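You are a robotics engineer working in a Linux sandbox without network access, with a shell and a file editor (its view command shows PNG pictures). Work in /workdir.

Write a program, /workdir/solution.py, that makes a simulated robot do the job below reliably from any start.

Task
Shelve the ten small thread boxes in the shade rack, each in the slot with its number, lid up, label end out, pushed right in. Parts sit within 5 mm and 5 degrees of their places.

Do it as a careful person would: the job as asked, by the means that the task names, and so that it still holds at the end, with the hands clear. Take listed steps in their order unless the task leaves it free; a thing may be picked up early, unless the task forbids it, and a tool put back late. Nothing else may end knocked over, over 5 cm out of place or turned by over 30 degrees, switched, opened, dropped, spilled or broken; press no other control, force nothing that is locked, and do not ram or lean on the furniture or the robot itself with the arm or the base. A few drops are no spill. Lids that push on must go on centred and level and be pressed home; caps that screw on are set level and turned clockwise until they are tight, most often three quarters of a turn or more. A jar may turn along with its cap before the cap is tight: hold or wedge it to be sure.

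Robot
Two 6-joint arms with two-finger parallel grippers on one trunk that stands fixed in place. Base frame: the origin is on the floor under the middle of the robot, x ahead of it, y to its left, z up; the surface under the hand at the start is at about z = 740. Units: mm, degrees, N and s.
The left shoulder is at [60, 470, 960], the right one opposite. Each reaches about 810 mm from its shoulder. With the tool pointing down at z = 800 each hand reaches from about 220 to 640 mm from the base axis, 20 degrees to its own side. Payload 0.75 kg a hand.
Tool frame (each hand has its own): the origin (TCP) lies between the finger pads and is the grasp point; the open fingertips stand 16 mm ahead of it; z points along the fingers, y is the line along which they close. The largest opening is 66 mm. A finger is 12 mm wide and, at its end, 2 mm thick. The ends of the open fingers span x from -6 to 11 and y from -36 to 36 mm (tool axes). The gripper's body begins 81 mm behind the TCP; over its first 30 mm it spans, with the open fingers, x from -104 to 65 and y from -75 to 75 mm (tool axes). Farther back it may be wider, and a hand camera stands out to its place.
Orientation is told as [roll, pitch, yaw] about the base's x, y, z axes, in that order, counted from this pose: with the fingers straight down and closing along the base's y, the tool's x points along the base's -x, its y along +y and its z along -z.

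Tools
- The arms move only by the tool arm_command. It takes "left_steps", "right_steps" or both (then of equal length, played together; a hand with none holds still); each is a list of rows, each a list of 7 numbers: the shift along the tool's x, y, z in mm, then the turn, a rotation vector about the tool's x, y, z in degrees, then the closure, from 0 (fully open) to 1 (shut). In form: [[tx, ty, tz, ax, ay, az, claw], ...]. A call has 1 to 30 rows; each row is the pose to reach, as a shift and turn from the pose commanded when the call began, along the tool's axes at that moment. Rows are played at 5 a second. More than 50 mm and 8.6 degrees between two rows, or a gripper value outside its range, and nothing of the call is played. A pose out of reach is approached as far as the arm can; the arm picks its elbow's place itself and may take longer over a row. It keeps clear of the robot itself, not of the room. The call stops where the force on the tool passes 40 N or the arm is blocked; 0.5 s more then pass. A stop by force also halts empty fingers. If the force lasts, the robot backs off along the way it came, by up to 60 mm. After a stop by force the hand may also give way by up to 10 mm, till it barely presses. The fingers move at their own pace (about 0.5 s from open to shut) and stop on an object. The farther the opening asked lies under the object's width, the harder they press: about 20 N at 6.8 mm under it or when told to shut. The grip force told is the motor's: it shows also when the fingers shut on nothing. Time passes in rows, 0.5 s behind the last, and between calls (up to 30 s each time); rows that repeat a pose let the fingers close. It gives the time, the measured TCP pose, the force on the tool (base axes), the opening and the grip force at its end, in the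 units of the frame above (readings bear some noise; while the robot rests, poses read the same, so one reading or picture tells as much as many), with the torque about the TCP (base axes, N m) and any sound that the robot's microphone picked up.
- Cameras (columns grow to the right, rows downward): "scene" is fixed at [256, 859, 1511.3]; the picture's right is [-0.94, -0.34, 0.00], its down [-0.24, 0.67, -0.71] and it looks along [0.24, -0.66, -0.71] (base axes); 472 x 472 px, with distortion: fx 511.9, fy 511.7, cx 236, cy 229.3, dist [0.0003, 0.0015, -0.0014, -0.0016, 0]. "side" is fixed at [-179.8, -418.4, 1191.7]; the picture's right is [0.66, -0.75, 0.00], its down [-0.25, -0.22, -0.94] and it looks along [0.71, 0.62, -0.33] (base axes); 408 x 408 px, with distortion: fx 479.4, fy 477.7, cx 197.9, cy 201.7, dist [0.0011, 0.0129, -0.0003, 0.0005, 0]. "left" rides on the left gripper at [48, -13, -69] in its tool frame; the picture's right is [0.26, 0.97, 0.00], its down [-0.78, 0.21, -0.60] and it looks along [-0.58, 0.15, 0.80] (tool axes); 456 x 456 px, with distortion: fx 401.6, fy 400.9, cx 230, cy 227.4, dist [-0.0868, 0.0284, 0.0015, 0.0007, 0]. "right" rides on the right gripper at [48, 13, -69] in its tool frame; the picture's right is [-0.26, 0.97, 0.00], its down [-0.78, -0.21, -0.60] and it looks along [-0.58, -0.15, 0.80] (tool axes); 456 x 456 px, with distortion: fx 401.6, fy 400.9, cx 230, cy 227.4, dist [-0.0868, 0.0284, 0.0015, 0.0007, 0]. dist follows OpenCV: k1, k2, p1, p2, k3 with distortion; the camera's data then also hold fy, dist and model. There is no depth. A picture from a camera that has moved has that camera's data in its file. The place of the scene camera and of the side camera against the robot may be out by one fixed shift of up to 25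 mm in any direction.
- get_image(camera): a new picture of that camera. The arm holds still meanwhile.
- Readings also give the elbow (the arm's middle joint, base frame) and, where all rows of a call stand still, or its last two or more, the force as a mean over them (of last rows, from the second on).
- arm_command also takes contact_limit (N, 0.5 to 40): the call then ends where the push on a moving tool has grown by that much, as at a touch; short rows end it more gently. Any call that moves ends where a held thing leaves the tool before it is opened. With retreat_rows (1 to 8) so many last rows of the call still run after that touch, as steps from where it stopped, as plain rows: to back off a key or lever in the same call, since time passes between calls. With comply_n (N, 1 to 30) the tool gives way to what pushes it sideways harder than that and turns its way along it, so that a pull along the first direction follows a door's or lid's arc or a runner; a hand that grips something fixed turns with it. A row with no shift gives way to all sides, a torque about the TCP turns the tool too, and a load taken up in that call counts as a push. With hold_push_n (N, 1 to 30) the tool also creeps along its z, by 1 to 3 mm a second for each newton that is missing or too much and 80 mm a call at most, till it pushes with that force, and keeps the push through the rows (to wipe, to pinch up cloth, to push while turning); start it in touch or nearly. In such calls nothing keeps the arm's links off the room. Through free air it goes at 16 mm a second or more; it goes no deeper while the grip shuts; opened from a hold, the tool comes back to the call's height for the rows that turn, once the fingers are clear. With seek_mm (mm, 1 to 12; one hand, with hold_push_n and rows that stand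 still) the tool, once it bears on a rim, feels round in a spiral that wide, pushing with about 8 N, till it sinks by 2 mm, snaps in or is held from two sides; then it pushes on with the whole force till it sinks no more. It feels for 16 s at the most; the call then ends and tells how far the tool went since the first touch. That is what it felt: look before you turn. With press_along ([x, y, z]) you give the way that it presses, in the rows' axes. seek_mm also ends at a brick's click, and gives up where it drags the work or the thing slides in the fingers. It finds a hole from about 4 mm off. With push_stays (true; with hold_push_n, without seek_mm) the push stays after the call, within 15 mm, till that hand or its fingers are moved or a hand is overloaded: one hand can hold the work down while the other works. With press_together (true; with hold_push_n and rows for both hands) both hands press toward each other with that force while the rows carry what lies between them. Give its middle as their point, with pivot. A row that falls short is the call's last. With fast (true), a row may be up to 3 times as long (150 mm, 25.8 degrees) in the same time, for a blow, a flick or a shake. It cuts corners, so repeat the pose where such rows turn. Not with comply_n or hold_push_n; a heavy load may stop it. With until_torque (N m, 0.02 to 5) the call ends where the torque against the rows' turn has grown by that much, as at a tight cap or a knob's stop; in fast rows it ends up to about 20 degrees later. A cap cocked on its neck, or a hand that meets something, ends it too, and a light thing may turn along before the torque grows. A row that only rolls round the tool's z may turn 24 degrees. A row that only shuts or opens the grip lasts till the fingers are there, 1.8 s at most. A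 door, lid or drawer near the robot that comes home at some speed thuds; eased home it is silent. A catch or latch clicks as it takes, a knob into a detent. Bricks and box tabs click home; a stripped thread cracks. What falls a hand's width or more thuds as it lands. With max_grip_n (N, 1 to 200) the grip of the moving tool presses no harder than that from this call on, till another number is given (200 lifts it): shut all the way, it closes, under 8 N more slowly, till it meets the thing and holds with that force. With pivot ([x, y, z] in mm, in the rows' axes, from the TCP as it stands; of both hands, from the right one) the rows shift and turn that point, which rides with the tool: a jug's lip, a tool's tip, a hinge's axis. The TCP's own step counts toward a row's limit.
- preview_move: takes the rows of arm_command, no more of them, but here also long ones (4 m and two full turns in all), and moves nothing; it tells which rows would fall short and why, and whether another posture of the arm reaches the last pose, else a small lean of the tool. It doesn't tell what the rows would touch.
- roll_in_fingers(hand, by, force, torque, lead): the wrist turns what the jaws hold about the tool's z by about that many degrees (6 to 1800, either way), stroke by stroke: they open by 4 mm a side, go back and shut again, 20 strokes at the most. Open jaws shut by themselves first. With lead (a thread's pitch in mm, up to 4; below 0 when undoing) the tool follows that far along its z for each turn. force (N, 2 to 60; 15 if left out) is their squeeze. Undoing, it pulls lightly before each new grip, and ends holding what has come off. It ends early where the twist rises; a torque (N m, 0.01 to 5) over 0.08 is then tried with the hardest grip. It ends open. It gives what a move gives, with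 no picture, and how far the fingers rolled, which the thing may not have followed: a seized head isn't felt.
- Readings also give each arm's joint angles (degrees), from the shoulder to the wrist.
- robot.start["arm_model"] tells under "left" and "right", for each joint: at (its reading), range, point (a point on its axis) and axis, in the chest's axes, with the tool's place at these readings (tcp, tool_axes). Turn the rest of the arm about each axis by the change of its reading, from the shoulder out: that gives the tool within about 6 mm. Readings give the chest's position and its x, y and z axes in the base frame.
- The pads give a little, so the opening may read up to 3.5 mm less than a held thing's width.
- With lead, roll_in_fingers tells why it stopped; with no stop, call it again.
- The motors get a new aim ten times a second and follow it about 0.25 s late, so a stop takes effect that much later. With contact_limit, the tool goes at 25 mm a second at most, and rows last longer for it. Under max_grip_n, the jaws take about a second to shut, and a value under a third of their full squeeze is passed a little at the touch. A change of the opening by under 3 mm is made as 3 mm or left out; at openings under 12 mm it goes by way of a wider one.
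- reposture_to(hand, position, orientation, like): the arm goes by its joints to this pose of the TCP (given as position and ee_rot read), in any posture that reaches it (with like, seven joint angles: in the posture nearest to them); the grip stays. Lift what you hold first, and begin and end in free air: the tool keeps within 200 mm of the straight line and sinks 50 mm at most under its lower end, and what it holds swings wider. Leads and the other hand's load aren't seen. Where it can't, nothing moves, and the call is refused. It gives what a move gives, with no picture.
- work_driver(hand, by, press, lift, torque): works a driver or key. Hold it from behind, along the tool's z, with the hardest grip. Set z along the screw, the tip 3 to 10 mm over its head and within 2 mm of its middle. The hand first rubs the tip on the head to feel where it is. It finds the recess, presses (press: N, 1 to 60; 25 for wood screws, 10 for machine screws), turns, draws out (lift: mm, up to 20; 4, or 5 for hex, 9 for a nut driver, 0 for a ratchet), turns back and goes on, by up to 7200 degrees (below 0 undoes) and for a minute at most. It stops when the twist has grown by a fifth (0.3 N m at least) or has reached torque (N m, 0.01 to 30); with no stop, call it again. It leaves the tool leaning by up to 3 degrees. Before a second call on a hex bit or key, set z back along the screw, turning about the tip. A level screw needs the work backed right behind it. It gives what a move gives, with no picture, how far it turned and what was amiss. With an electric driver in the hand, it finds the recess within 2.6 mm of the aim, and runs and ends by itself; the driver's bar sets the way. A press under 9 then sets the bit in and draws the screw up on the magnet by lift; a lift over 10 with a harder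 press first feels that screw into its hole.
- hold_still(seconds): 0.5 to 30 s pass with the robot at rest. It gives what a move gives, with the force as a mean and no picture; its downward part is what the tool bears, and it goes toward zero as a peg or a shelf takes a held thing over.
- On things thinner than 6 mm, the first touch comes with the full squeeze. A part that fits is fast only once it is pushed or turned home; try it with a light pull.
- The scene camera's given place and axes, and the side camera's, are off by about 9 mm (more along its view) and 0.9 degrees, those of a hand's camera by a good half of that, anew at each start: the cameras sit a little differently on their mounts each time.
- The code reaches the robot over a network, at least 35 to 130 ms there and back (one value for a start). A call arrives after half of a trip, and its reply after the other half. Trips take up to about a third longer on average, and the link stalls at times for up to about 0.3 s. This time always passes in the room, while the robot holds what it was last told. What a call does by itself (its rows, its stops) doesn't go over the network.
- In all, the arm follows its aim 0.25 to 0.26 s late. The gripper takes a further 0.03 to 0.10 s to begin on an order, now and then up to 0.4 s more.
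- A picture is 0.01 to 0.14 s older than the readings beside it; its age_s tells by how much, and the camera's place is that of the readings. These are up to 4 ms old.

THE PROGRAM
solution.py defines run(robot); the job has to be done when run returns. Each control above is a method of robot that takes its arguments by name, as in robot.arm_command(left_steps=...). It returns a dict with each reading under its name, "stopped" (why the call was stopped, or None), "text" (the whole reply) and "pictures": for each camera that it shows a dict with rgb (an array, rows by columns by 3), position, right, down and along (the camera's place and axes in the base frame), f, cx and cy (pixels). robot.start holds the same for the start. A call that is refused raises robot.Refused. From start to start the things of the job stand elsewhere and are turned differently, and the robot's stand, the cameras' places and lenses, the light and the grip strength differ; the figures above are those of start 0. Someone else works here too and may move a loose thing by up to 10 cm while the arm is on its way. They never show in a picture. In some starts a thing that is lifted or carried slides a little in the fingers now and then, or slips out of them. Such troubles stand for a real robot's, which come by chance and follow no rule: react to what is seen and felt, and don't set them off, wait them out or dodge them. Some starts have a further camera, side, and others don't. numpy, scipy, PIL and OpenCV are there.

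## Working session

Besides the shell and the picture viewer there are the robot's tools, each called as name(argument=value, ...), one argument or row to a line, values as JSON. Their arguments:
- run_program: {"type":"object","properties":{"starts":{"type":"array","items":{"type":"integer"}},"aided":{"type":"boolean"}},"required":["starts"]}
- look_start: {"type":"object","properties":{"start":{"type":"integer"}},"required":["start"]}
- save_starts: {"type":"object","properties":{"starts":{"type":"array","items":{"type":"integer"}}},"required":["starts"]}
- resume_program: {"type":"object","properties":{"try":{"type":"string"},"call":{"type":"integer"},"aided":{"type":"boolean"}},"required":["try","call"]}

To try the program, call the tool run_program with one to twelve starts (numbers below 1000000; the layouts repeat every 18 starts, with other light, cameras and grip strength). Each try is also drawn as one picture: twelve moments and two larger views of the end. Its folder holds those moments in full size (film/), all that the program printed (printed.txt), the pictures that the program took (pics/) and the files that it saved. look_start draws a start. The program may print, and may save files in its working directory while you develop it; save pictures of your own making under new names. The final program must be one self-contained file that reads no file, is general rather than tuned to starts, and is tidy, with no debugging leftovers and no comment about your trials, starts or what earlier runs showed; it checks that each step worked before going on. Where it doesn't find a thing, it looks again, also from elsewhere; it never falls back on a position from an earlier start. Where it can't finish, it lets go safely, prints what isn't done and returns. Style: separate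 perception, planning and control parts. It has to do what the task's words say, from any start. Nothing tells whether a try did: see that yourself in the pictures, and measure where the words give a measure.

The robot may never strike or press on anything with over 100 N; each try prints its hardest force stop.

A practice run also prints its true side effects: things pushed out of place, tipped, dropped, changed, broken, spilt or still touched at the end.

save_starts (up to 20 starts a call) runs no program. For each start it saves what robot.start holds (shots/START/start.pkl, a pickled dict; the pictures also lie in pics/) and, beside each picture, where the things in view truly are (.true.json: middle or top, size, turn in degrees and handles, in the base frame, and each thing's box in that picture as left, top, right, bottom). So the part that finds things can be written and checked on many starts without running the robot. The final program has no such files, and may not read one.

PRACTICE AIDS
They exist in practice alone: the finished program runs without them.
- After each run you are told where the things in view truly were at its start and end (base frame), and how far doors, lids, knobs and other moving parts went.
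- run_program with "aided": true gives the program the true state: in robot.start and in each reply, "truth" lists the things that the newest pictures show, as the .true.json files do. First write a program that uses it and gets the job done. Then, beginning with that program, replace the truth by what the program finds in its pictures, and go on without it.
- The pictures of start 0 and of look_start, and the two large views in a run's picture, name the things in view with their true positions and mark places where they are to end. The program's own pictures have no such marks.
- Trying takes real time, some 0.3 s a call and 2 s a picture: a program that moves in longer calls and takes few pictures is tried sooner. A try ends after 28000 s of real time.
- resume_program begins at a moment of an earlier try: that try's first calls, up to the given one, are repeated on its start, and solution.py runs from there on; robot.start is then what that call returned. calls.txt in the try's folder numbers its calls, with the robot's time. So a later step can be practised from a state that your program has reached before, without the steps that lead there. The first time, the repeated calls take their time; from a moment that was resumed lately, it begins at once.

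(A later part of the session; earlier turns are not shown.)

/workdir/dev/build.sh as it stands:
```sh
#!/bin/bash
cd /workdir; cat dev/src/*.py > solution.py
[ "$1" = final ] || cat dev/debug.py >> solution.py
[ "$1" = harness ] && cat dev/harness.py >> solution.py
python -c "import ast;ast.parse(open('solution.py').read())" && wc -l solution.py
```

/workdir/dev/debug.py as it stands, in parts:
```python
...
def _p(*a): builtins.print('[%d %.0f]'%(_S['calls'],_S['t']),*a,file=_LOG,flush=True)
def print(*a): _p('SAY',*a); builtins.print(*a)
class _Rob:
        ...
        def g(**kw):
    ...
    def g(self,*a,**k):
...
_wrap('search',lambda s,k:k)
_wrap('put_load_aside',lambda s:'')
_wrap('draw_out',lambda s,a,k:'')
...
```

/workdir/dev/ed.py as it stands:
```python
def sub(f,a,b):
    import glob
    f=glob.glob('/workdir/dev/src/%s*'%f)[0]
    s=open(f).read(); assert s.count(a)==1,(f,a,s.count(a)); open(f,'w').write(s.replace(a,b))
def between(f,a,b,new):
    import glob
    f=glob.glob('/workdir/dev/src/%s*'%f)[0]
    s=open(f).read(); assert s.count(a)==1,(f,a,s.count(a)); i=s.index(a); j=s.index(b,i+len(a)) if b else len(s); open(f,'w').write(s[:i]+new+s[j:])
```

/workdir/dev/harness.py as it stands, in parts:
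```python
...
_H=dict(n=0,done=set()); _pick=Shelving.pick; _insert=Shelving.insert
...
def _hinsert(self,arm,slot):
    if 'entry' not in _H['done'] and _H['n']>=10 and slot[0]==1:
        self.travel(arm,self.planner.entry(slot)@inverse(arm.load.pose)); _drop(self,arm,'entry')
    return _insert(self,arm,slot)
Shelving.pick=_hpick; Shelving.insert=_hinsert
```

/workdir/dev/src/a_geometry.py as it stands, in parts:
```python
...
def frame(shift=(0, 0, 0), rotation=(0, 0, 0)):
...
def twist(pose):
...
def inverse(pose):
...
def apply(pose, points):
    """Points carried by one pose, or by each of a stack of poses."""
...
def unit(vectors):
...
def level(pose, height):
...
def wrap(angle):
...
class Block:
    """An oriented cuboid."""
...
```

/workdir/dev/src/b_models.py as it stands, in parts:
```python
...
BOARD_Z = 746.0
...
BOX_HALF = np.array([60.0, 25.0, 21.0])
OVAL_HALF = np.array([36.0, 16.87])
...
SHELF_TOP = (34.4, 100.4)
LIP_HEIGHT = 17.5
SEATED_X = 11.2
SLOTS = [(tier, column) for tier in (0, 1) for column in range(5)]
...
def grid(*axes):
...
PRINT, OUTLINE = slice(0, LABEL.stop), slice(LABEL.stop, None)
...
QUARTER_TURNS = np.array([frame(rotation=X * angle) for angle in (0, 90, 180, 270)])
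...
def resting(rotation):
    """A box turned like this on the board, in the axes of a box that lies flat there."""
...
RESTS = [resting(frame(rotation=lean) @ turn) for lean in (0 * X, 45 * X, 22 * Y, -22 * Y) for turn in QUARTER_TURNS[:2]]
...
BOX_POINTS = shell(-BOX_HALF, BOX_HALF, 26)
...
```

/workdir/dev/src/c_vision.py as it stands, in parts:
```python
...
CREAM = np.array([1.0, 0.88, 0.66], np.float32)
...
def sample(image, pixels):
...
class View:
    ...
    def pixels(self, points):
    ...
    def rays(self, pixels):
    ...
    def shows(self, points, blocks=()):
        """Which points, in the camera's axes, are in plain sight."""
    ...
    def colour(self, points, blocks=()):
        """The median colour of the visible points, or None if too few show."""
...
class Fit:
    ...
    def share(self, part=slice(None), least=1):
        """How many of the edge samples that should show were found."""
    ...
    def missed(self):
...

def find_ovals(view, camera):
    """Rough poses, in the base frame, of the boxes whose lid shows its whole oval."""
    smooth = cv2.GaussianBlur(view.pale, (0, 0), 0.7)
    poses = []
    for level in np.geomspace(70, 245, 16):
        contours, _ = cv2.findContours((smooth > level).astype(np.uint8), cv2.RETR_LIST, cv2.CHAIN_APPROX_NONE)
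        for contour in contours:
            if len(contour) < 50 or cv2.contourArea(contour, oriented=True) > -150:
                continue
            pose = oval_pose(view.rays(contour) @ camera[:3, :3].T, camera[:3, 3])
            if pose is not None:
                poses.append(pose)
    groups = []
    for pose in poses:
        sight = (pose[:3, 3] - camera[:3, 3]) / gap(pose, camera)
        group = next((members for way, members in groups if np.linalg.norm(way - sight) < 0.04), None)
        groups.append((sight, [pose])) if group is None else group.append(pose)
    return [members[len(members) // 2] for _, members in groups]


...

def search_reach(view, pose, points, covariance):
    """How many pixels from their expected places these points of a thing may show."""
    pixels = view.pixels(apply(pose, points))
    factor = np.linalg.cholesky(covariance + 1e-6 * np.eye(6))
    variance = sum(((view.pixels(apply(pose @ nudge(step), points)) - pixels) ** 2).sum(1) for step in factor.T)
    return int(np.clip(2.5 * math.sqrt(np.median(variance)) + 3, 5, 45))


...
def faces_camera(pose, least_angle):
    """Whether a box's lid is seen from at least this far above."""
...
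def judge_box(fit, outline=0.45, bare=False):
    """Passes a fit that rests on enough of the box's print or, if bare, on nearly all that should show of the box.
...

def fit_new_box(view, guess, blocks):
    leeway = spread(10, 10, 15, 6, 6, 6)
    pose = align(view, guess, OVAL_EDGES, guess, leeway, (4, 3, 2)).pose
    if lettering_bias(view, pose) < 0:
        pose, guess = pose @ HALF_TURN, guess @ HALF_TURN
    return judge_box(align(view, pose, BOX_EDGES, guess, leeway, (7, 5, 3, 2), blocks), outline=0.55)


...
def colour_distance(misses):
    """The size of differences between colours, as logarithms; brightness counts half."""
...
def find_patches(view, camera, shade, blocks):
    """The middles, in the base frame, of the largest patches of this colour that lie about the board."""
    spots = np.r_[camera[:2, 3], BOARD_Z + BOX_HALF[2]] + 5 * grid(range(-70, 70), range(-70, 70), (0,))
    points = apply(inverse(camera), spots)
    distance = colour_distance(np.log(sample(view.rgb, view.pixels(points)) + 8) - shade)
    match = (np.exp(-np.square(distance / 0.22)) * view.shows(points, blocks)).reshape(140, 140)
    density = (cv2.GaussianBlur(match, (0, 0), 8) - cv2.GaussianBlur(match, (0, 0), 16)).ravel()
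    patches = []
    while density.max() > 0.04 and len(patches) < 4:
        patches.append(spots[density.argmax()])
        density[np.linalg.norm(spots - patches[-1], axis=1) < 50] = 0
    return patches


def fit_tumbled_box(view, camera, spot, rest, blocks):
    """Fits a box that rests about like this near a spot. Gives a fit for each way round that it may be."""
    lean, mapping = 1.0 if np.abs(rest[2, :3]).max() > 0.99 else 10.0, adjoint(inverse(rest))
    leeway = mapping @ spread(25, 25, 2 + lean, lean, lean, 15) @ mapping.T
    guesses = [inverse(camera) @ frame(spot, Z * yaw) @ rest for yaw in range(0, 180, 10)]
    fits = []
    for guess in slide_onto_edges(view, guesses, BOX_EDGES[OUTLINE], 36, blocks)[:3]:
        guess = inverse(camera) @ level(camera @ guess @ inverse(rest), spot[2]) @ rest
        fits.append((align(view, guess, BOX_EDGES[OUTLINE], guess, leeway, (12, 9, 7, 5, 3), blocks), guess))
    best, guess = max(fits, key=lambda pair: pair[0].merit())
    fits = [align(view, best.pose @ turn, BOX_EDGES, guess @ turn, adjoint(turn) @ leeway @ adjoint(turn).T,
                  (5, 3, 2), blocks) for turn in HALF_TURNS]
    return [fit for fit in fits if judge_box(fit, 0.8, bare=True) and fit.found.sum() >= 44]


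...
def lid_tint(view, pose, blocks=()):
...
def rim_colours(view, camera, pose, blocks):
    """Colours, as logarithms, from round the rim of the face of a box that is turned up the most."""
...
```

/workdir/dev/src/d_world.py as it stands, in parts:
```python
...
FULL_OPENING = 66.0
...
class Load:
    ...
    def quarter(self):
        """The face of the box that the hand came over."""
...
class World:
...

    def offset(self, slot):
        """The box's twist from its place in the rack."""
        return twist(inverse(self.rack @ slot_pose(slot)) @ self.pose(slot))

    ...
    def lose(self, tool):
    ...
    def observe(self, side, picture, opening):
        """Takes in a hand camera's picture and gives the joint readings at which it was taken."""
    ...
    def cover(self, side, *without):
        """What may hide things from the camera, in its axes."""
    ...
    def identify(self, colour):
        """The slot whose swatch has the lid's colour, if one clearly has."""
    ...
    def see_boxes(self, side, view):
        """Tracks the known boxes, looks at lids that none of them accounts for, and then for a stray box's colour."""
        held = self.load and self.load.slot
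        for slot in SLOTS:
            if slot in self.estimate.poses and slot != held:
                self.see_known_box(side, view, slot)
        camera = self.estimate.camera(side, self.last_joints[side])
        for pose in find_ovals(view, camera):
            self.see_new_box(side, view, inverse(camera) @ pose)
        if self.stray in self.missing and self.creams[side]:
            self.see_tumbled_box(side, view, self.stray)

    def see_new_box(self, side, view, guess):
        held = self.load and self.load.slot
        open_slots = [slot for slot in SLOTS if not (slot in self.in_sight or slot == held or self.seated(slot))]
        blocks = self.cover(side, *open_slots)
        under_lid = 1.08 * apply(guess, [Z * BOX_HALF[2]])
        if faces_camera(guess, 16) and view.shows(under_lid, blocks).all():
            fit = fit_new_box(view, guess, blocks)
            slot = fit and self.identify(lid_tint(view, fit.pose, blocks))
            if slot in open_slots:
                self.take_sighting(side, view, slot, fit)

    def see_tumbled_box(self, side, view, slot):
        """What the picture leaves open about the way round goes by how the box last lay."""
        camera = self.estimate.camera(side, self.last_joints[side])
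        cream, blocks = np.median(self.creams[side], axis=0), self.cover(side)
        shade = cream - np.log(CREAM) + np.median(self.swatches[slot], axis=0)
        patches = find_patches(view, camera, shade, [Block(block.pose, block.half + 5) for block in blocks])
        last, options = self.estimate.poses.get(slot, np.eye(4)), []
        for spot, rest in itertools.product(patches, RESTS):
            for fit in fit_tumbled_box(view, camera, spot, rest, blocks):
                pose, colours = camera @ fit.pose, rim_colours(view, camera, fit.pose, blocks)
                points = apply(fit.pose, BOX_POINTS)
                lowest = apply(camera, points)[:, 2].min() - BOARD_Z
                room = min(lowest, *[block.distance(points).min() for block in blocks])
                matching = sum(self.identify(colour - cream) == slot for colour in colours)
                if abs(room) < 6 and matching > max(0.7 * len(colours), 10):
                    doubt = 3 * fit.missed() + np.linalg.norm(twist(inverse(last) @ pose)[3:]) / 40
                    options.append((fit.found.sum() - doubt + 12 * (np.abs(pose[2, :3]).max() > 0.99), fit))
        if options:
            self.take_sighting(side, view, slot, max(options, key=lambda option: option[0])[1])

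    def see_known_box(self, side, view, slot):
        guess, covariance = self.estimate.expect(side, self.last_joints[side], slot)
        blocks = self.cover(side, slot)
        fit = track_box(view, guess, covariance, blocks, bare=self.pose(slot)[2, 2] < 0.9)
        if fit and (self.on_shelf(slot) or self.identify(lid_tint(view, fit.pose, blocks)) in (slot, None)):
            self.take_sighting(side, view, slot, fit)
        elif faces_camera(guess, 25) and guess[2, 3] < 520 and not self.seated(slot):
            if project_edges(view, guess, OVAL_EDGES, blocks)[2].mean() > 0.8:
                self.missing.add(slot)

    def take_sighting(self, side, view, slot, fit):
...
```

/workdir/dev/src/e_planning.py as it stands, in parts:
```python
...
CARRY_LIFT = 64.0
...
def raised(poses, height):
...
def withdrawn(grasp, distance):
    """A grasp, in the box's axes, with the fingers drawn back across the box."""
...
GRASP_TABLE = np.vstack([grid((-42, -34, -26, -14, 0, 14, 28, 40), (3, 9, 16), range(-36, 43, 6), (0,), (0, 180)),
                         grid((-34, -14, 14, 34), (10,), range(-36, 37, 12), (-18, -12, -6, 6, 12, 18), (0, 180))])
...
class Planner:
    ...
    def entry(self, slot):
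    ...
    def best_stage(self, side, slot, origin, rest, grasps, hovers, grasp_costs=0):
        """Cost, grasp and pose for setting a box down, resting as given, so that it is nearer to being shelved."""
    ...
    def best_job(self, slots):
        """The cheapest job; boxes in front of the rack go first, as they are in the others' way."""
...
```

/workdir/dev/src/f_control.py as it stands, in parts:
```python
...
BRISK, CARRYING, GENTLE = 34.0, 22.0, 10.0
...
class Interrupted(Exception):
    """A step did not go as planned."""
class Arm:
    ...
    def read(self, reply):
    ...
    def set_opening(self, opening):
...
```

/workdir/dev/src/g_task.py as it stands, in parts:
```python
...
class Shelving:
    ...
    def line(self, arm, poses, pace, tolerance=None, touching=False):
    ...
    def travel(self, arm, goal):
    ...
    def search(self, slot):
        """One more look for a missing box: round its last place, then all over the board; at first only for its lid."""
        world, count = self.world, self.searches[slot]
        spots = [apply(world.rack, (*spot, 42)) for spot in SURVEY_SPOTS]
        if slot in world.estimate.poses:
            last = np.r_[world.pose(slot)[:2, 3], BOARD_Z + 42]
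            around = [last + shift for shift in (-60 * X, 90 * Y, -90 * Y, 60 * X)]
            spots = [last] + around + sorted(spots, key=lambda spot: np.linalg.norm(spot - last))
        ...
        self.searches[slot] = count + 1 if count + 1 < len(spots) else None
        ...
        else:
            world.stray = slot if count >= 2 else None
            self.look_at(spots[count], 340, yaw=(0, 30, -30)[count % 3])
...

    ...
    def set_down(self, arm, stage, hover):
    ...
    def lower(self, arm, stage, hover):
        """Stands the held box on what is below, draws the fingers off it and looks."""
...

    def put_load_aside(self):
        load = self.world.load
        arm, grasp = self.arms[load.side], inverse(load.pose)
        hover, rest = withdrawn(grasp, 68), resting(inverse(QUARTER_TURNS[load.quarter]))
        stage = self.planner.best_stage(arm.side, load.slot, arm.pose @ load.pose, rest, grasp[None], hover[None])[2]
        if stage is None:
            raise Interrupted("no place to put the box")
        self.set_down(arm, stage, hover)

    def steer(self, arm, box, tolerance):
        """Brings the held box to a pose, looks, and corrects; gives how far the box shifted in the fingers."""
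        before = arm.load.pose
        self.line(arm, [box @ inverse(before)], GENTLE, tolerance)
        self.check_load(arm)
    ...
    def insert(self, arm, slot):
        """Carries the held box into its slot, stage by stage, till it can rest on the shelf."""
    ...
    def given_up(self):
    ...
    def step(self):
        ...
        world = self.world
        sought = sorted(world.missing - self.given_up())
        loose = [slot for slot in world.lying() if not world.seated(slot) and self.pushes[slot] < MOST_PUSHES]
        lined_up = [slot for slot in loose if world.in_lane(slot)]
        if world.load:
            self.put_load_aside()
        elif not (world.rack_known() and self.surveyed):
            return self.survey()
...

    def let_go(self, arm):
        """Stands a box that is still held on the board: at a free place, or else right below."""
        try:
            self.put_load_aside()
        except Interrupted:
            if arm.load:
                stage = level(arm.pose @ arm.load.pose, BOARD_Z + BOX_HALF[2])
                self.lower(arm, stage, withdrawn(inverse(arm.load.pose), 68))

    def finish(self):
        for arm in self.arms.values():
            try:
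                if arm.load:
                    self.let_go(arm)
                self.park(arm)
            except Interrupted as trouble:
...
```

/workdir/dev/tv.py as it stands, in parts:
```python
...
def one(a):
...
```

View /workdir/v/a.png

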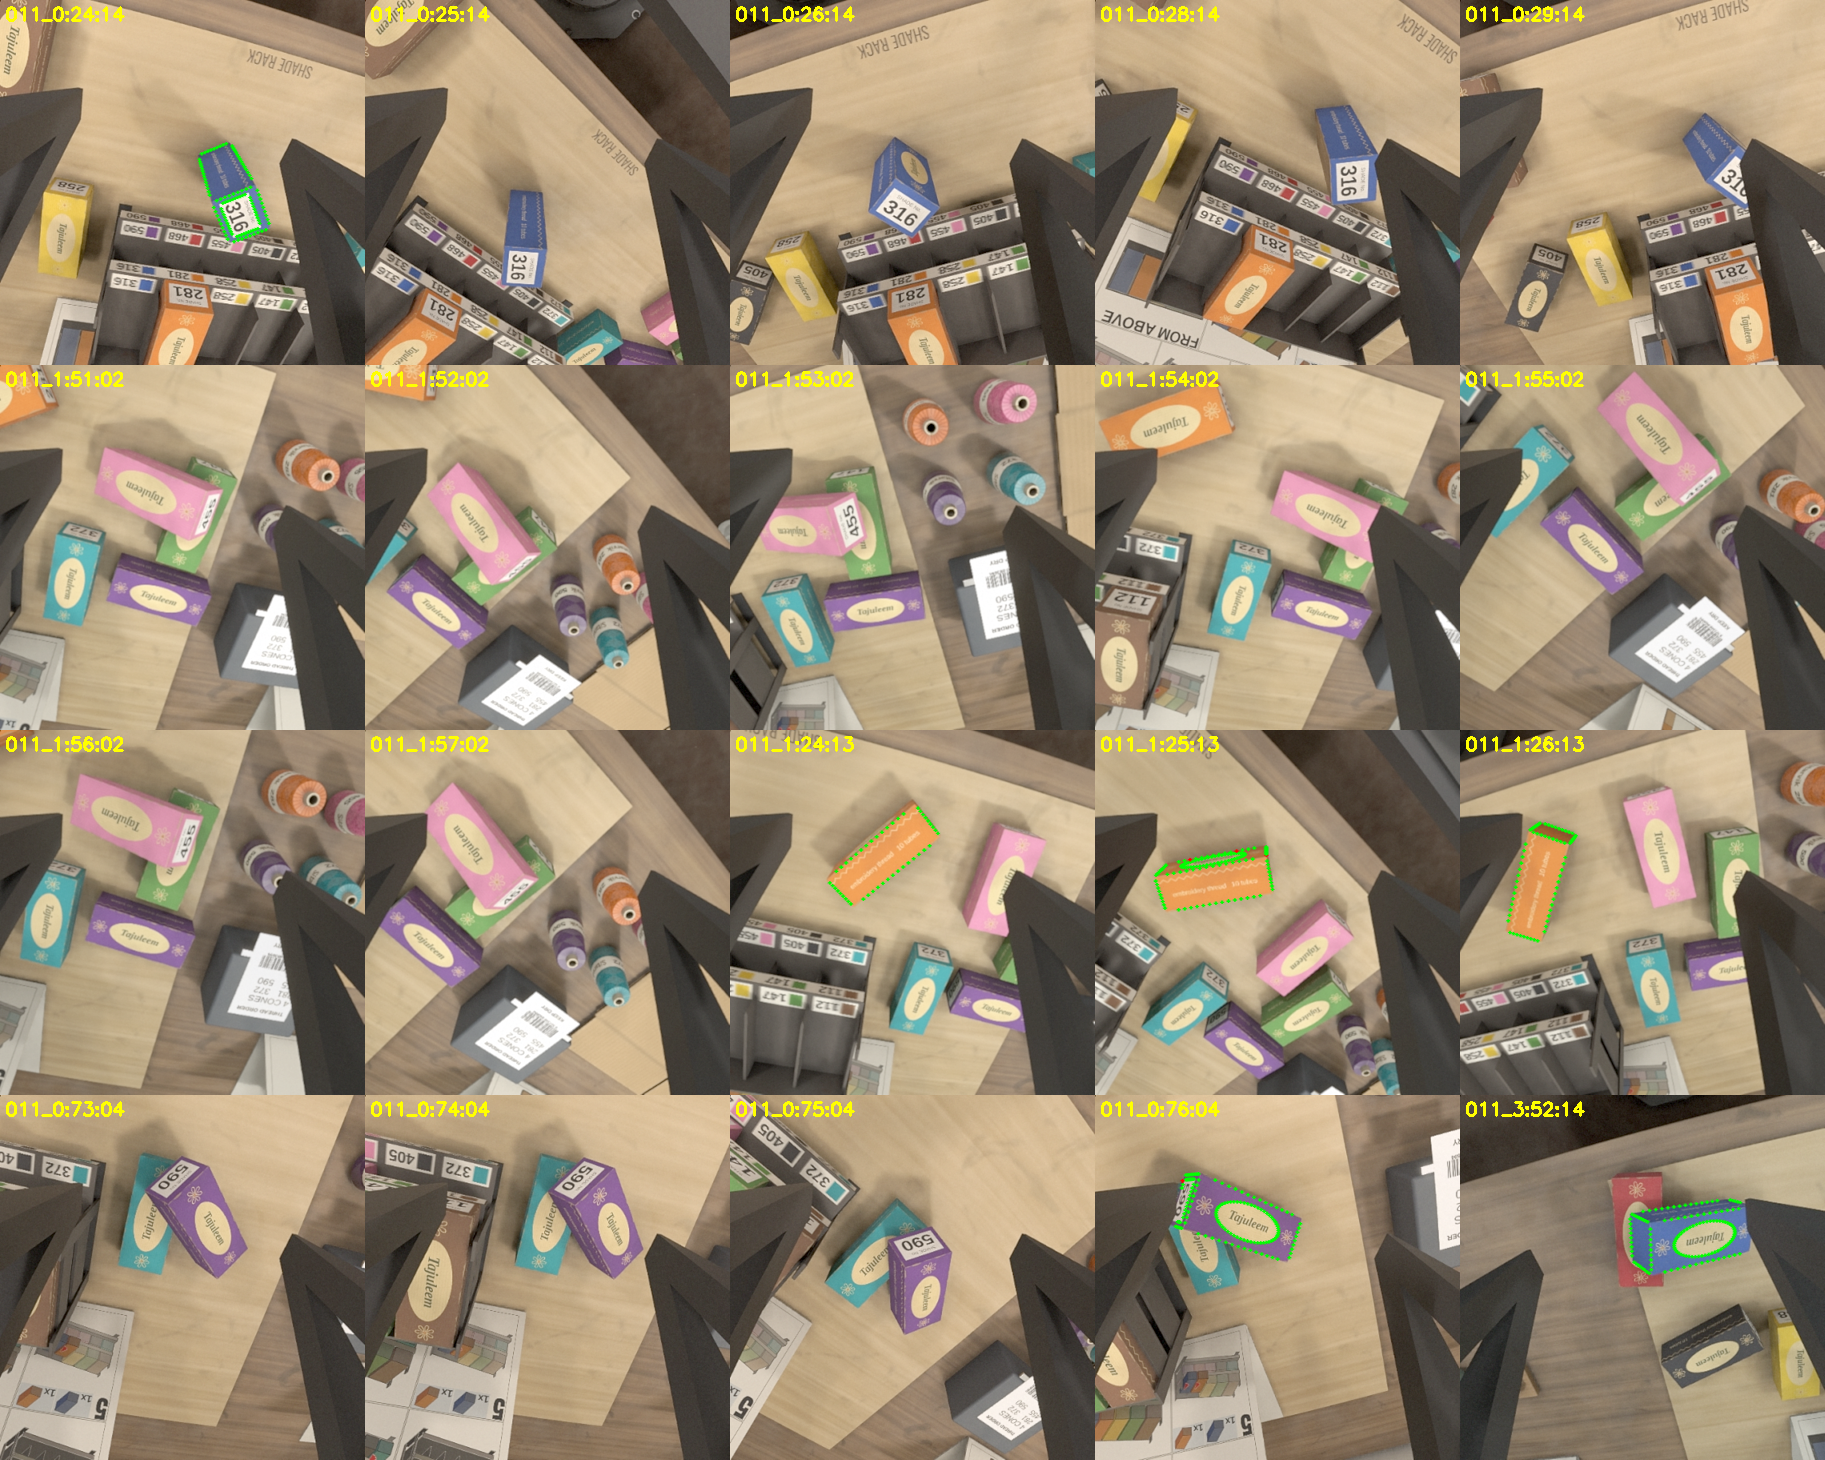

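```bash
cd /workdir/dev; cat > /tmp/e1.py <<'EOF'
import sys; sys.path.insert(0,'/workdir/dev')
from ed import *
between('c','def find_ovals(','def search_reach(','''def find_ovals(view, camera, lean=(0, 0, 0)):
    """Rough poses, in the camera's axes, of the boxes whose lid leans about like this and shows its whole oval."""
    smooth = cv2.GaussianBlur(view.pale, (0, 0), 0.7)
    axes = inverse(camera) @ frame(camera[:3, 3], lean)
    groups = []
    for threshold in np.geomspace(70, 245, 16):
        contours, _ = cv2.findContours((smooth > threshold).astype(np.uint8), cv2.RETR_LIST, cv2.CHAIN_APPROX_NONE)
        for contour in contours:
            if len(contour) < 50 or cv2.contourArea(contour, oriented=True) > -150:
                continue
            pose = oval_pose(view.rays(contour) @ axes[:3, :3])
            if pose is not None and -45 < (camera @ axes @ pose)[2, 3] - BOARD_Z < 200:
                sight = unit(pose[:3, 3])
                group = next((members for way, members in groups if np.linalg.norm(way - sight) < 0.04), None)
                groups.append((sight, [pose])) if group is None else group.append(pose)
    return [axes @ members[len(members) // 2] for _, members in groups]


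def oval_pose(rays):
    """The level box whose oval has this outline as seen from the origin, if there is one."""
    if rays[:, 2].max() > -0.2:
        return None
    ground = rays[:, :2] / -rays[:, 2:]
    middle, axes, angle = cv2.fitEllipse((ground * 1000).astype(np.float32))
    middle, axes = np.array(middle) / 1000, np.array(axes) / 2000
    if not 1.65 < axes[1] / max(axes[0], 1e-6) < 2.7:
        return None
    local = (ground - middle) @ frame(rotation=(0, 0, angle))[:2, :2] / axes
    if np.quantile(np.abs(np.linalg.norm(local, axis=1) - 1), 0.9) > 0.085:
        return None
    depth = math.sqrt(OVAL_HALF.prod() / axes.prod())
    return frame((*middle * depth, -depth - BOX_HALF[2]), (0, 0, wrap(angle + 90)))


''')
sub('c','''def fit_new_box(view, guess, blocks):
    leeway''','''def fit_new_box(view, guess, blocks):
    """Fits a box to an oval, unless that lies on one of the blocks."""
    if not (faces_camera(guess, 16) and view.shows(1.08 * apply(guess, [Z * BOX_HALF[2]]), blocks).all()):
        return None
    leeway''')
sub('d','''self.see_new_box(side, view, inverse(camera) @ pose)''','''self.see_new_box(side, view, pose)''')
between('d','''        under_lid = 1.08''','    def see_tumbled_box','''        fit = fit_new_box(view, guess, blocks)
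        slot = fit and self.identify(lid_tint(view, fit.pose, blocks))
        if slot in open_slots:
            self.take_sighting(side, view, slot, fit)

''')
sub('c','''    distance = colour_distance(np.log(sample(view.rgb, view.pixels(points)) + 8) - shade)
    match = (np.exp(-np.square(distance / 0.22)) * view.shows(points, blocks)).reshape(140, 140)
''','''    misses = np.log(sample(view.rgb, view.pixels(points)) + 8) - shade
    distance = np.min([colour_distance(misses + shadow) for shadow in (0, 0.3, 0.6)], axis=0)
    seen = view.shows(points, [Block(block.pose, block.half + 5) for block in blocks])
    match = (np.exp(-np.square(distance / 0.2)) * seen).reshape(140, 140)
''')
sub('c','''    guesses = [inverse(camera) @ frame(spot, Z * yaw) @ rest for yaw in range(0, 180, 10)]
''','''    spot = spot + (camera[:3, 3] - spot) * rest[2, 3] / (camera[2, 3] - spot[2]) * (X + Y)
    guesses = [inverse(camera) @ frame(spot, Z * yaw) @ rest for yaw in range(0, 180, 10)]
''')
sub('c','''    return [fit for fit in fits if judge_box(fit, 0.8, bare=True) and fit.found.sum() >= 44]
''','''    return [judge_box(fit, bare=True) for fit in fits]


def find_tumbled_boxes(view, camera, shade, blocks):
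    """Fits of boxes that may lie anyhow, led by leaning ovals and by patches of one colour."""
    leans = grid(range(-45, 46, 15), range(-45, 46, 15), (0,))
    fits = [fit_new_box(view, pose, blocks) for lean in leans for pose in find_ovals(view, camera, lean)]
    for spot, rest in itertools.product(find_patches(view, camera, shade, blocks), RESTS):
        fits += fit_tumbled_box(view, camera, spot, rest, blocks)
    return [fit for fit in fits if fit and fit.share(OUTLINE) > 0.8 and fit.found.sum() >= 44]
''')
between('d','    def see_tumbled_box','    def see_known_box(','''    def see_tumbled_box(self, side, view, slot):
        """What the picture leaves open about the way round goes by how the box last lay."""
        camera = self.estimate.camera(side, self.last_joints[side])
        cream, blocks = np.median(self.creams[side], axis=0), self.cover(side)
        shade = cream - np.log(CREAM) + np.median(self.swatches[slot], axis=0)
        last, options = self.estimate.poses.get(slot, np.eye(4)), []
        for fit in find_tumbled_boxes(view, camera, shade, blocks):
            pose, colours = camera @ fit.pose, rim_colours(view, camera, fit.pose, blocks)
            lowest = apply(pose, BOX_POINTS)[:, 2].min() - BOARD_Z
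            room = min(block.distance(apply(fit.pose, BOX_POINTS)).min() for block in blocks)
            matching = sum(self.identify(colour - cream) == slot for colour in colours)
            if -6 < lowest < 50 and room > -6 and matching > max(0.7 * len(colours), 10):
                doubt = 3 * fit.missed() + np.linalg.norm(twist(inverse(last) @ pose)[3:]) / 40
                options.append((fit.found.sum() - doubt + 12 * (np.abs(pose[2, :3]).max() > 0.99), fit))
        if options:
            self.take_sighting(side, view, slot, max(options, key=lambda option: option[0])[1])

''')
EOF
python /tmp/e1.py
export OMP_NUM_THREADS=1 OPENBLAS_NUM_THREADS=1
python tv.py /workdir/v/a.png 6 011_0:24,25,26,28,29:14 011_1:51,52,53,54,55,56,57:02 011_0:73,74,75,76:04 011_3:51,52:14 011_2:24,25,30,31,34,35:13 011_2:54,55,56,58,59:04 011_3:23:14
```

```text
011_0:24:14 3.5s 113/113 at [426. 161. 807.] up [-1.  0.  0.]
011_0:25:14 3.3s 113/113 at [427. 161. 806.] up [-1.  0.  0.]
011_0:26:14 2.6s 192/192 at [426. 161. 807.] up [-1.  0. -0.]
011_0:28:14 2.8s 105/105 at [426. 160. 807.] up [-1.  0. -0.]
011_0:29:14 2.7s 75/75 at [425. 161. 808.] up [-1.    0.    0.01]
011_1:51:02 6.1s 180/192 at [426. 579. 797.] up [-0.53  0.03  0.85]
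011_1:52:02 5.4s 182/192 at [425. 579. 797.] up [-0.54  0.03  0.84]
011_1:53:02 5.5s 155/162 at [426. 579. 798.] up [-0.53  0.03  0.85]
011_1:54:02 6.4s 107/109 at [425. 578. 798.] up [-0.55  0.03  0.84]
011_1:55:02 5.9s 161/169 at [426. 578. 798.] up [-0.54  0.03  0.84]
011_1:56:02 5.7s 158/169 at [426. 579. 797.] up [-0.53  0.03  0.85]
011_1:57:02 5.5s 178/188 at [425. 579. 797.] up [-0.53  0.03  0.84]
011_0:73:04 5.2s 191/192 at [534. 446. 797.] up [-0.42 -0.35  0.84]
011_0:74:04 5.5s 189/192 at [533. 446. 797.] up [-0.42 -0.35  0.84]
011_0:75:04 5.3s 188/192 at [533. 446. 798.] up [-0.42 -0.35  0.84]
011_0:76:04 5.3s 142/143 at [533. 446. 797.] up [-0.42 -0.35  0.84]
011_3:51:14 4.0s 152/152 at [400. -63. 795.] up [0.51 0.   0.86]
011_3:52:14 5.5s 138/138 at [400. -63. 794.] up [0.5  0.   0.86]
011_2:24:13 5.4s 46/46 at [380. 279. 770.] up [-0.  1.  0.]
011_2:25:13 4.4s 113/113 at [380. 279. 770.] up [ 0.  1. -0.]
011_2:30:13 5.3s 46/46 at [389. 301. 770.] up [-0.  1.  0.]
011_2:31:13 5.4s 164/166 at [389. 301. 770.] up [ 0.01  1.   -0.02]
011_2:34:13 4.1s 73/73 at [384. 207. 770.] up [ 0.  1. -0.]
011_2:35:13 2.4s 92/93 at [384. 207. 771.] up [0.01 1.   0.  ]
011_2:54:04 5.2s 74/78 at [536. 497. 772.] up [ 0.    1.   -0.01]
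011_2:55:04 5.8s 91/96 at [537. 498. 771.] up [ 0.  1. -0.]
011_2:56:04 4.5s
011_2:58:04 4.8s 46/46 at [537. 498. 771.] up [-0.  1. -0.]
011_2:59:04 5.4s 73/73 at [537. 498. 771.] up [-0.  1. -0.]
011_3:23:14 5.2s 46/46 at [424. 131. 771.] up [-0. -1. -0.]
```

View /workdir/v/a.png

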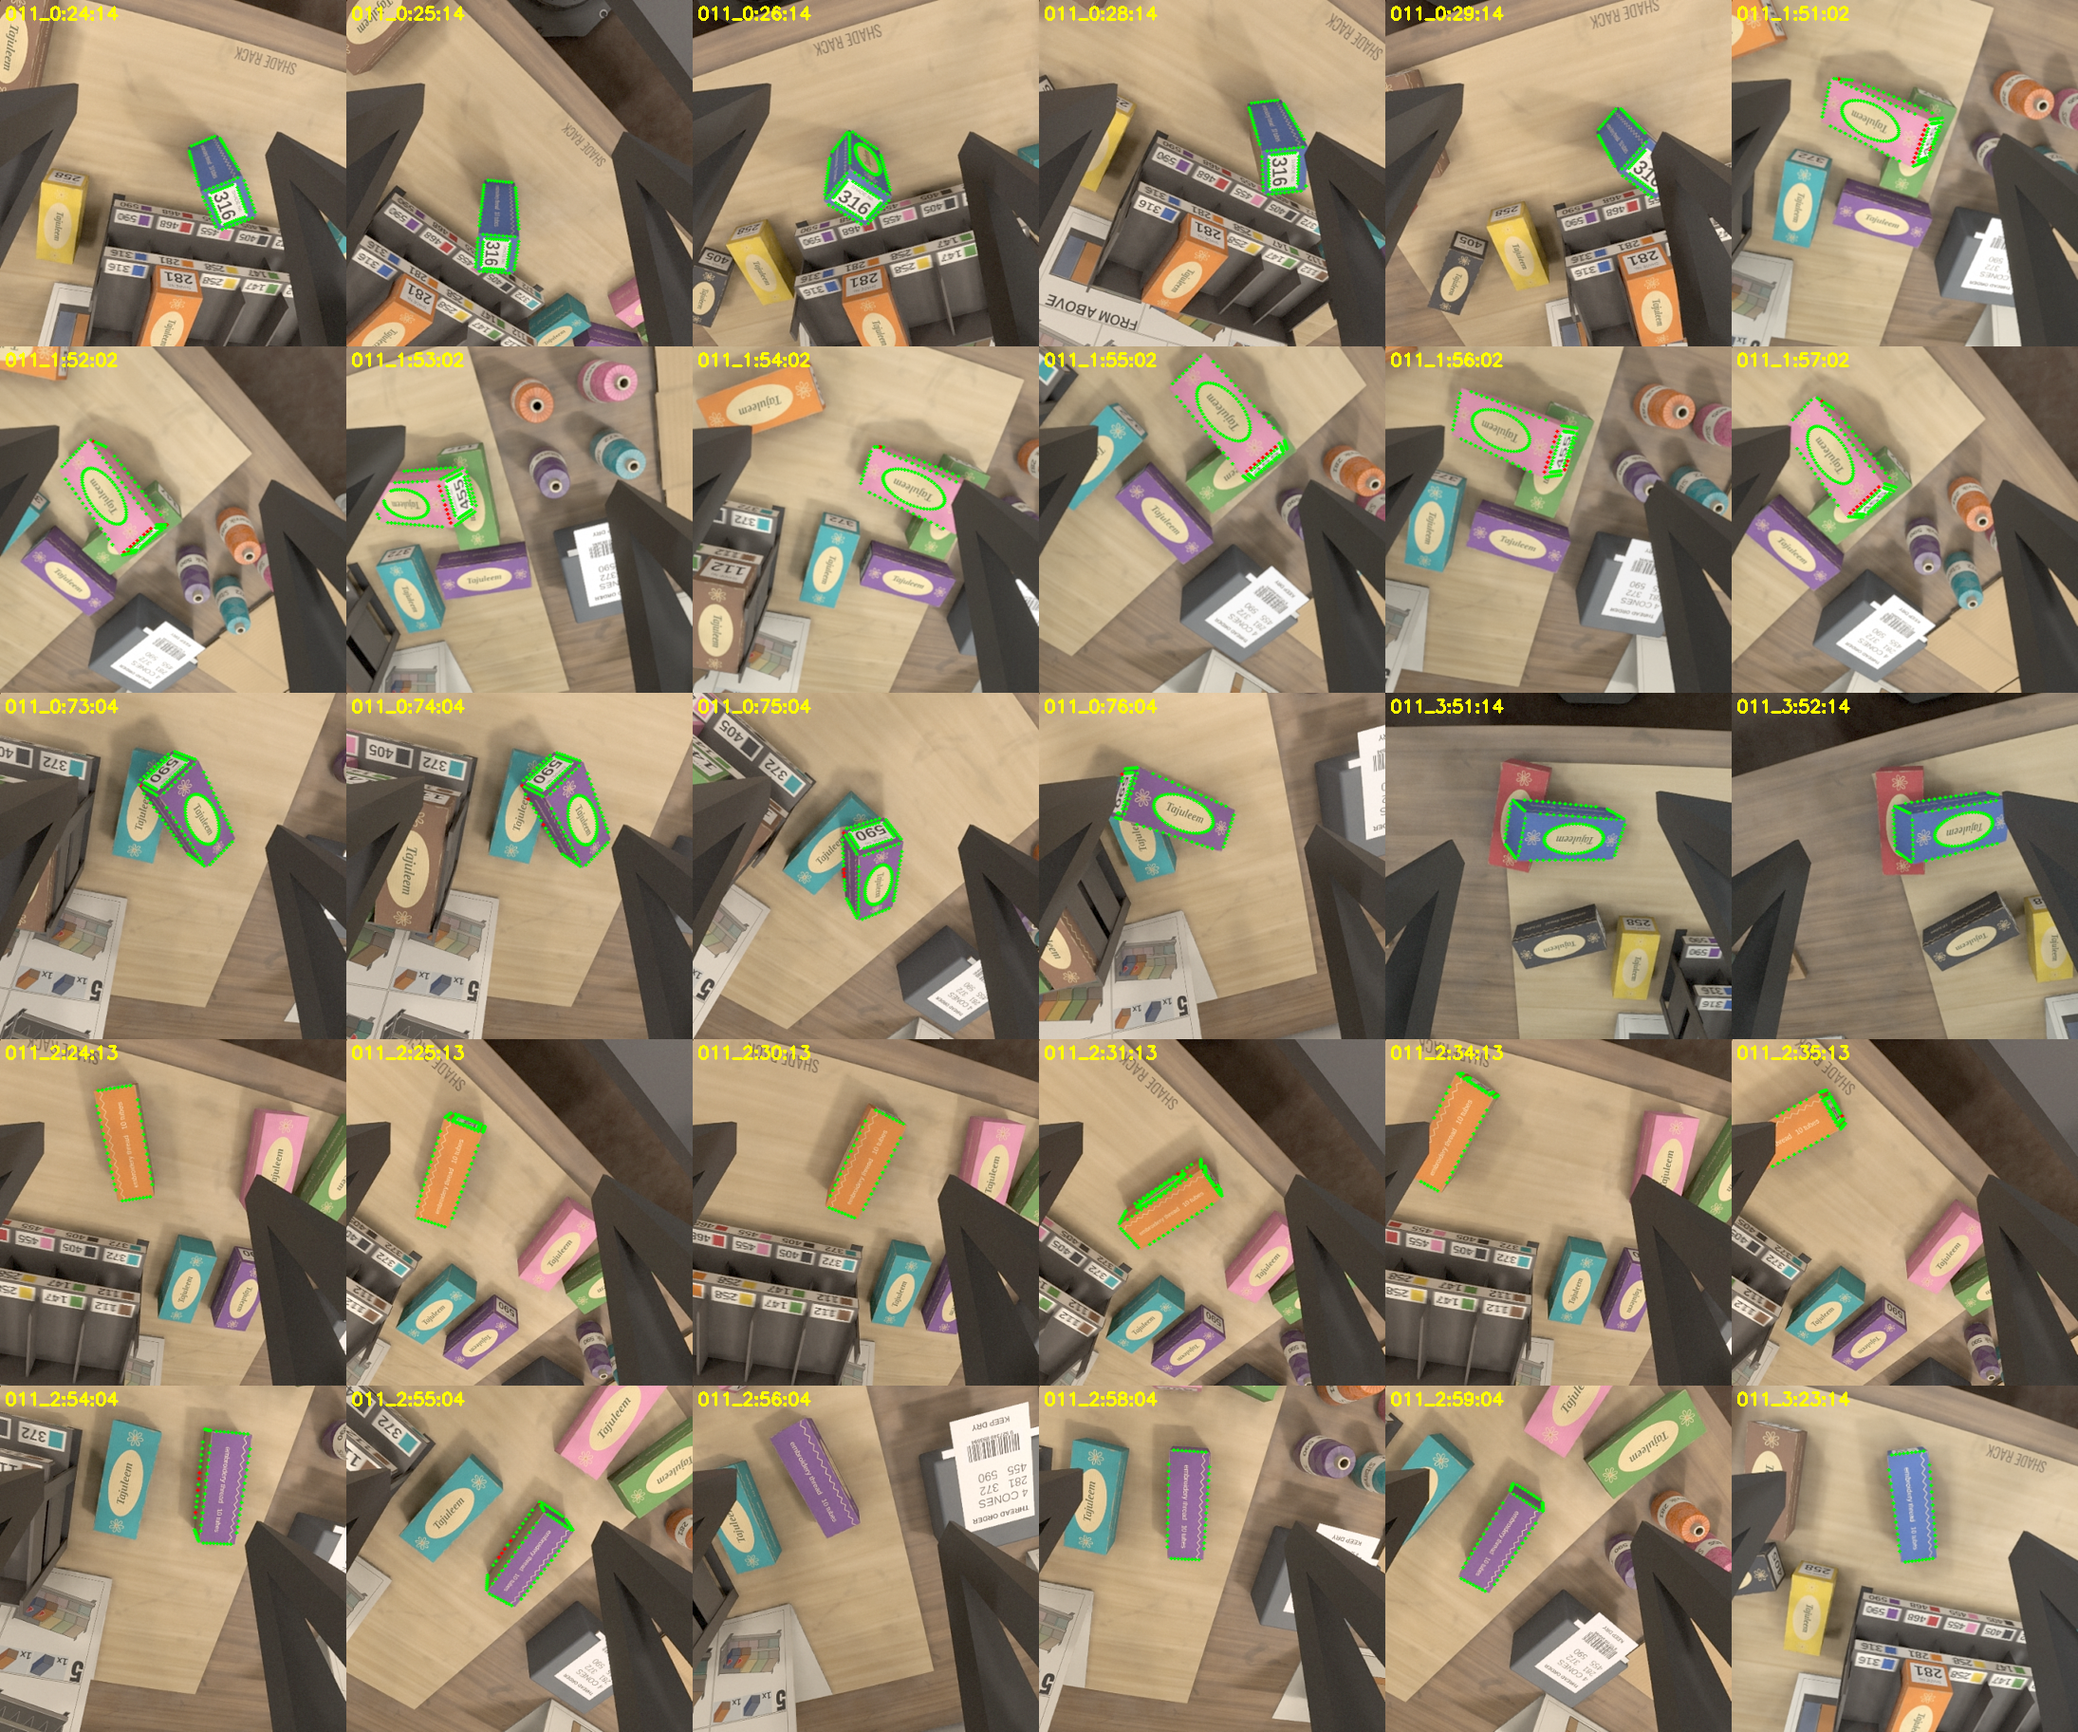

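```bash
cd /workdir/dev; cat > /tmp/e1.py <<'EOF'
import sys; sys.path.insert(0,'/workdir/dev')
from ed import *
sub('d','''            self.take_sighting(side, view, slot, max(options, key=lambda option: option[0])[1])
''','''            self.take_sighting(side, view, slot, max(options, key=lambda option: option[0])[1])
            self.missing -= self.touching(slot)
''')
sub('d','''    def offset(self, slot):''','''    def touching(self, slot):
        """The boxes that were last seen right by or under this one."""
        block = Block(self.pose(slot), BOX_HALF)
        return {other for other in SLOTS
                if other in self.estimate.poses and block.distance(apply(self.pose(other), BOX_POINTS)).min() < 8}

    def offset(self, slot):''')
sub('g','world.stray = slot if count >= 2 else None','world.stray = slot if count else None')
sub('g','''        sought = sorted(world.missing - self.given_up())
''','''        sought = sorted(world.missing - self.given_up(), key=lambda slot: (self.searches[slot], slot))
''')
between('g','    def put_load_aside(','    def steer(','''    def put_load_aside(self):
        """Sets the held box down at a free place: flat or, if the hand would meet the board, on an edge."""
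        load = self.world.load
        arm, grasp = self.arms[load.side], inverse(load.pose)
        box, hover = arm.pose @ load.pose, withdrawn(grasp, 68)
        for pitch in (0, 12, -12, 30, -30):
            rest = resting(frame(rotation=Y * pitch) @ inverse(QUARTER_TURNS[load.quarter]))
            stage = self.planner.best_stage(arm.side, load.slot, box, rest, grasp[None], hover[None])[2]
            if stage is not None:
                return self.set_down(arm, stage, hover)
        raise Interrupted("no place to put the box")

''')
between('g','    def let_go(','    def finish(','''    def let_go(self, arm):
        """Lowers a box that is still held onto whatever is below it, and opens the fingers."""
        stage = level(arm.pose @ arm.load.pose, BOARD_Z + BOX_HALF[2])
        try:
            self.lower(arm, stage, withdrawn(inverse(arm.load.pose), 68))
        except Interrupted:
            if arm.load:
                arm.set_opening(FULL_OPENING)
                self.world.lose(arm.pose)
                self.line(arm, [raised(arm.pose, CARRY_LIFT)], GENTLE)

''')
sub('g','''        if world.load:
            self.put_load_aside()
''','''        if world.load:
            self.put_load_aside()
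''')
EOF
python /tmp/e1.py; cat > t10.py <<'EOF'
from look import *
import time
run=glob.glob('/workdir/runs/011_start0')[0]
w,side,pic,opening,truth=load(run,26); w.stray=(1,4); w.observe(side,pic,opening); P=Planner(w)
print(twist(w.pose((1,4))),w.missing,quarter(w.pose((1,4))))
b0=w.pose((1,4)).copy()
for up in (1,-1):
  for yaw in range(0,360,45):
    b=frame(b0[:3,3],Z*yaw)@frame(rotation=Y*90*up); w.estimate.poses[(1,4)]=b
    t=time.time(); j=P.best_job([(1,4)]); print(up,yaw,j and (j.side,round(j.cost),GRASP_TABLE[j.choice],j.quarter,j.stage is None or twist(j.stage)),round(time.time()-t,1))
w,side,pic,opening,truth=load(run,85); w.observe(side,pic,opening); P=Planner(w); L=w.load; g=inverse(L.pose)
for pitch in (0,12,-12,30,-30): print(pitch,P.best_stage('left',L.slot,w.pose(L.slot),resting(frame(rotation=Y*pitch)),g[None],withdrawn(g,68)[None])[0])
EOF
python t10.py
```

```text
[426.32 160.64 807.04 -95.48  47.81  95.42] set() 0
1 0 None 0.1
1 45 None 0.3
1 90 ('left', 1, array([-34.,   3.,  12.,   0.,   0.]), 0, True) 0.1
1 135 ('left', 9, array([-34.,   3.,  18.,   0.,   0.]), 0, True) 0.1
1 180 ('left', 19, array([-34.,  16.,  36.,   0.,   0.]), 0, True) 0.1
1 225 ('left', 1, array([-34.,   3.,  18.,   0.,   0.]), 0, True) 0.1
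1 270 ('right', 39, array([-14.,   9.,  24.,   0.,   0.]), 0, array([394.43, 101.58, 767.  ,  -0.03,   0.  ,  60.17])) 1.5
1 315 None 0.1
-1 0 ('left', 29, array([-14.,   3., -30.,   0.,   0.]), 0, array([394.25, 161.58, 766.97,  -0.02,  -0.03, -59.83])) 1.5
-1 45 ('left', 26, array([-34.,   3.,  12.,   0., 180.]), 0, array([394.25, 161.58, 766.97,  -0.03,   0.  ,  60.17])) 3.0
-1 90 ('right', 39, array([-14.,   9.,  24.,   0., 180.]), 0, array([ 394.43,  101.58,  767.  ,   -0.  ,   -0.04, -119.83])) 1.4
-1 135 None 0.1
-1 180 None 0.1
-1 225 None 0.2
-1 270 ('left', 26, array([-34.,   3.,  12.,   0., 180.]), 0, array([394.25, 161.58, 766.97,  -0.01,  -0.03, -99.83])) 1.7
-1 315 ('left', 34, array([-14.,   3.,  24.,   0., 180.]), 0, array([394.25, 161.58, 766.97,  -0.01,  -0.03, -79.83])) 1.4
0 inf
12 4.151056363343297
-12 4.207390392333092
30 4.151056363343297
-30 8.214849639453885
```

```bash
cd /workdir/dev; cat > /tmp/e1.py <<'EOF'
import sys; sys.path.insert(0,'/workdir/dev')
from ed import *
between('g','    def let_go(','    def finish(','')
between('g','    def put_load_aside(','        box, hover = arm.pose','''    def put_load_aside(self, arm):
        """Sets the held box down at a free place: flat or, if the hand would meet the board, on an edge."""
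        load, grasp = arm.load, inverse(arm.load.pose)
''')
sub('g','''    def steer(''','''    def put_load_below(self, arm):
        stage = level(arm.pose @ arm.load.pose, BOARD_Z + BOX_HALF[2])
        self.lower(arm, stage, withdrawn(inverse(arm.load.pose), 68))

    def let_go(self, arm):
        """Frees a hand of its box: at a free place if it can, else on whatever is right below."""
        for put_down in (self.put_load_aside, self.put_load_aside, self.put_load_below):
            try:
                if arm.load:
                    put_down(arm)
            except Interrupted as trouble:
                print(f"The box was not set down as planned: {trouble}.")
        if arm.load:
            arm.set_opening(FULL_OPENING)
            self.world.lose(arm.pose)

    def steer(''')
sub('g','''            self.put_load_aside()
''','''            self.let_go(self.arms[world.load.side])
''')
sub('g','''                if arm.load:
                    self.let_go(arm)
''','''                self.let_go(arm)
''')
sub('b','LIP_HEIGHT = 17.5\n','')
EOF
python /tmp/e1.py; sed -i "s/_wrap('put_load_aside',lambda s:'')/_wrap('put_load_aside',lambda s,a:'')/" debug.py
python - <<'EOF'
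s=open('/workdir/dev/harness.py').read()
s=s.replace("""    return _insert(self,arm,slot)""","""    if 'rack' not in _H['done'] and _H['n']>=13:
        _H['done'].add('rack'); _p('HARNESS rack'); self.travel(arm,self.planner.entry(slot)@inverse(arm.load.pose)); self.world.rack_sure=False; raise Interrupted('harness')
    return _insert(self,arm,slot)""")
open('/workdir/dev/harness.py','w').write(s)
EOF
./build.sh harness; export OMP_NUM_THREADS=1 OPENBLAS_NUM_THREADS=1; time python rep.py 010 | tail -30
```

```text
2118 solution.py
010_15:13 missing {(1, 4)}
010_17:14 missing {(1, 4)}
010_23:50 missing {(1, 1)}
1451
real	2m29.228s
user	4m50.229s
sys	0m2.356s
```

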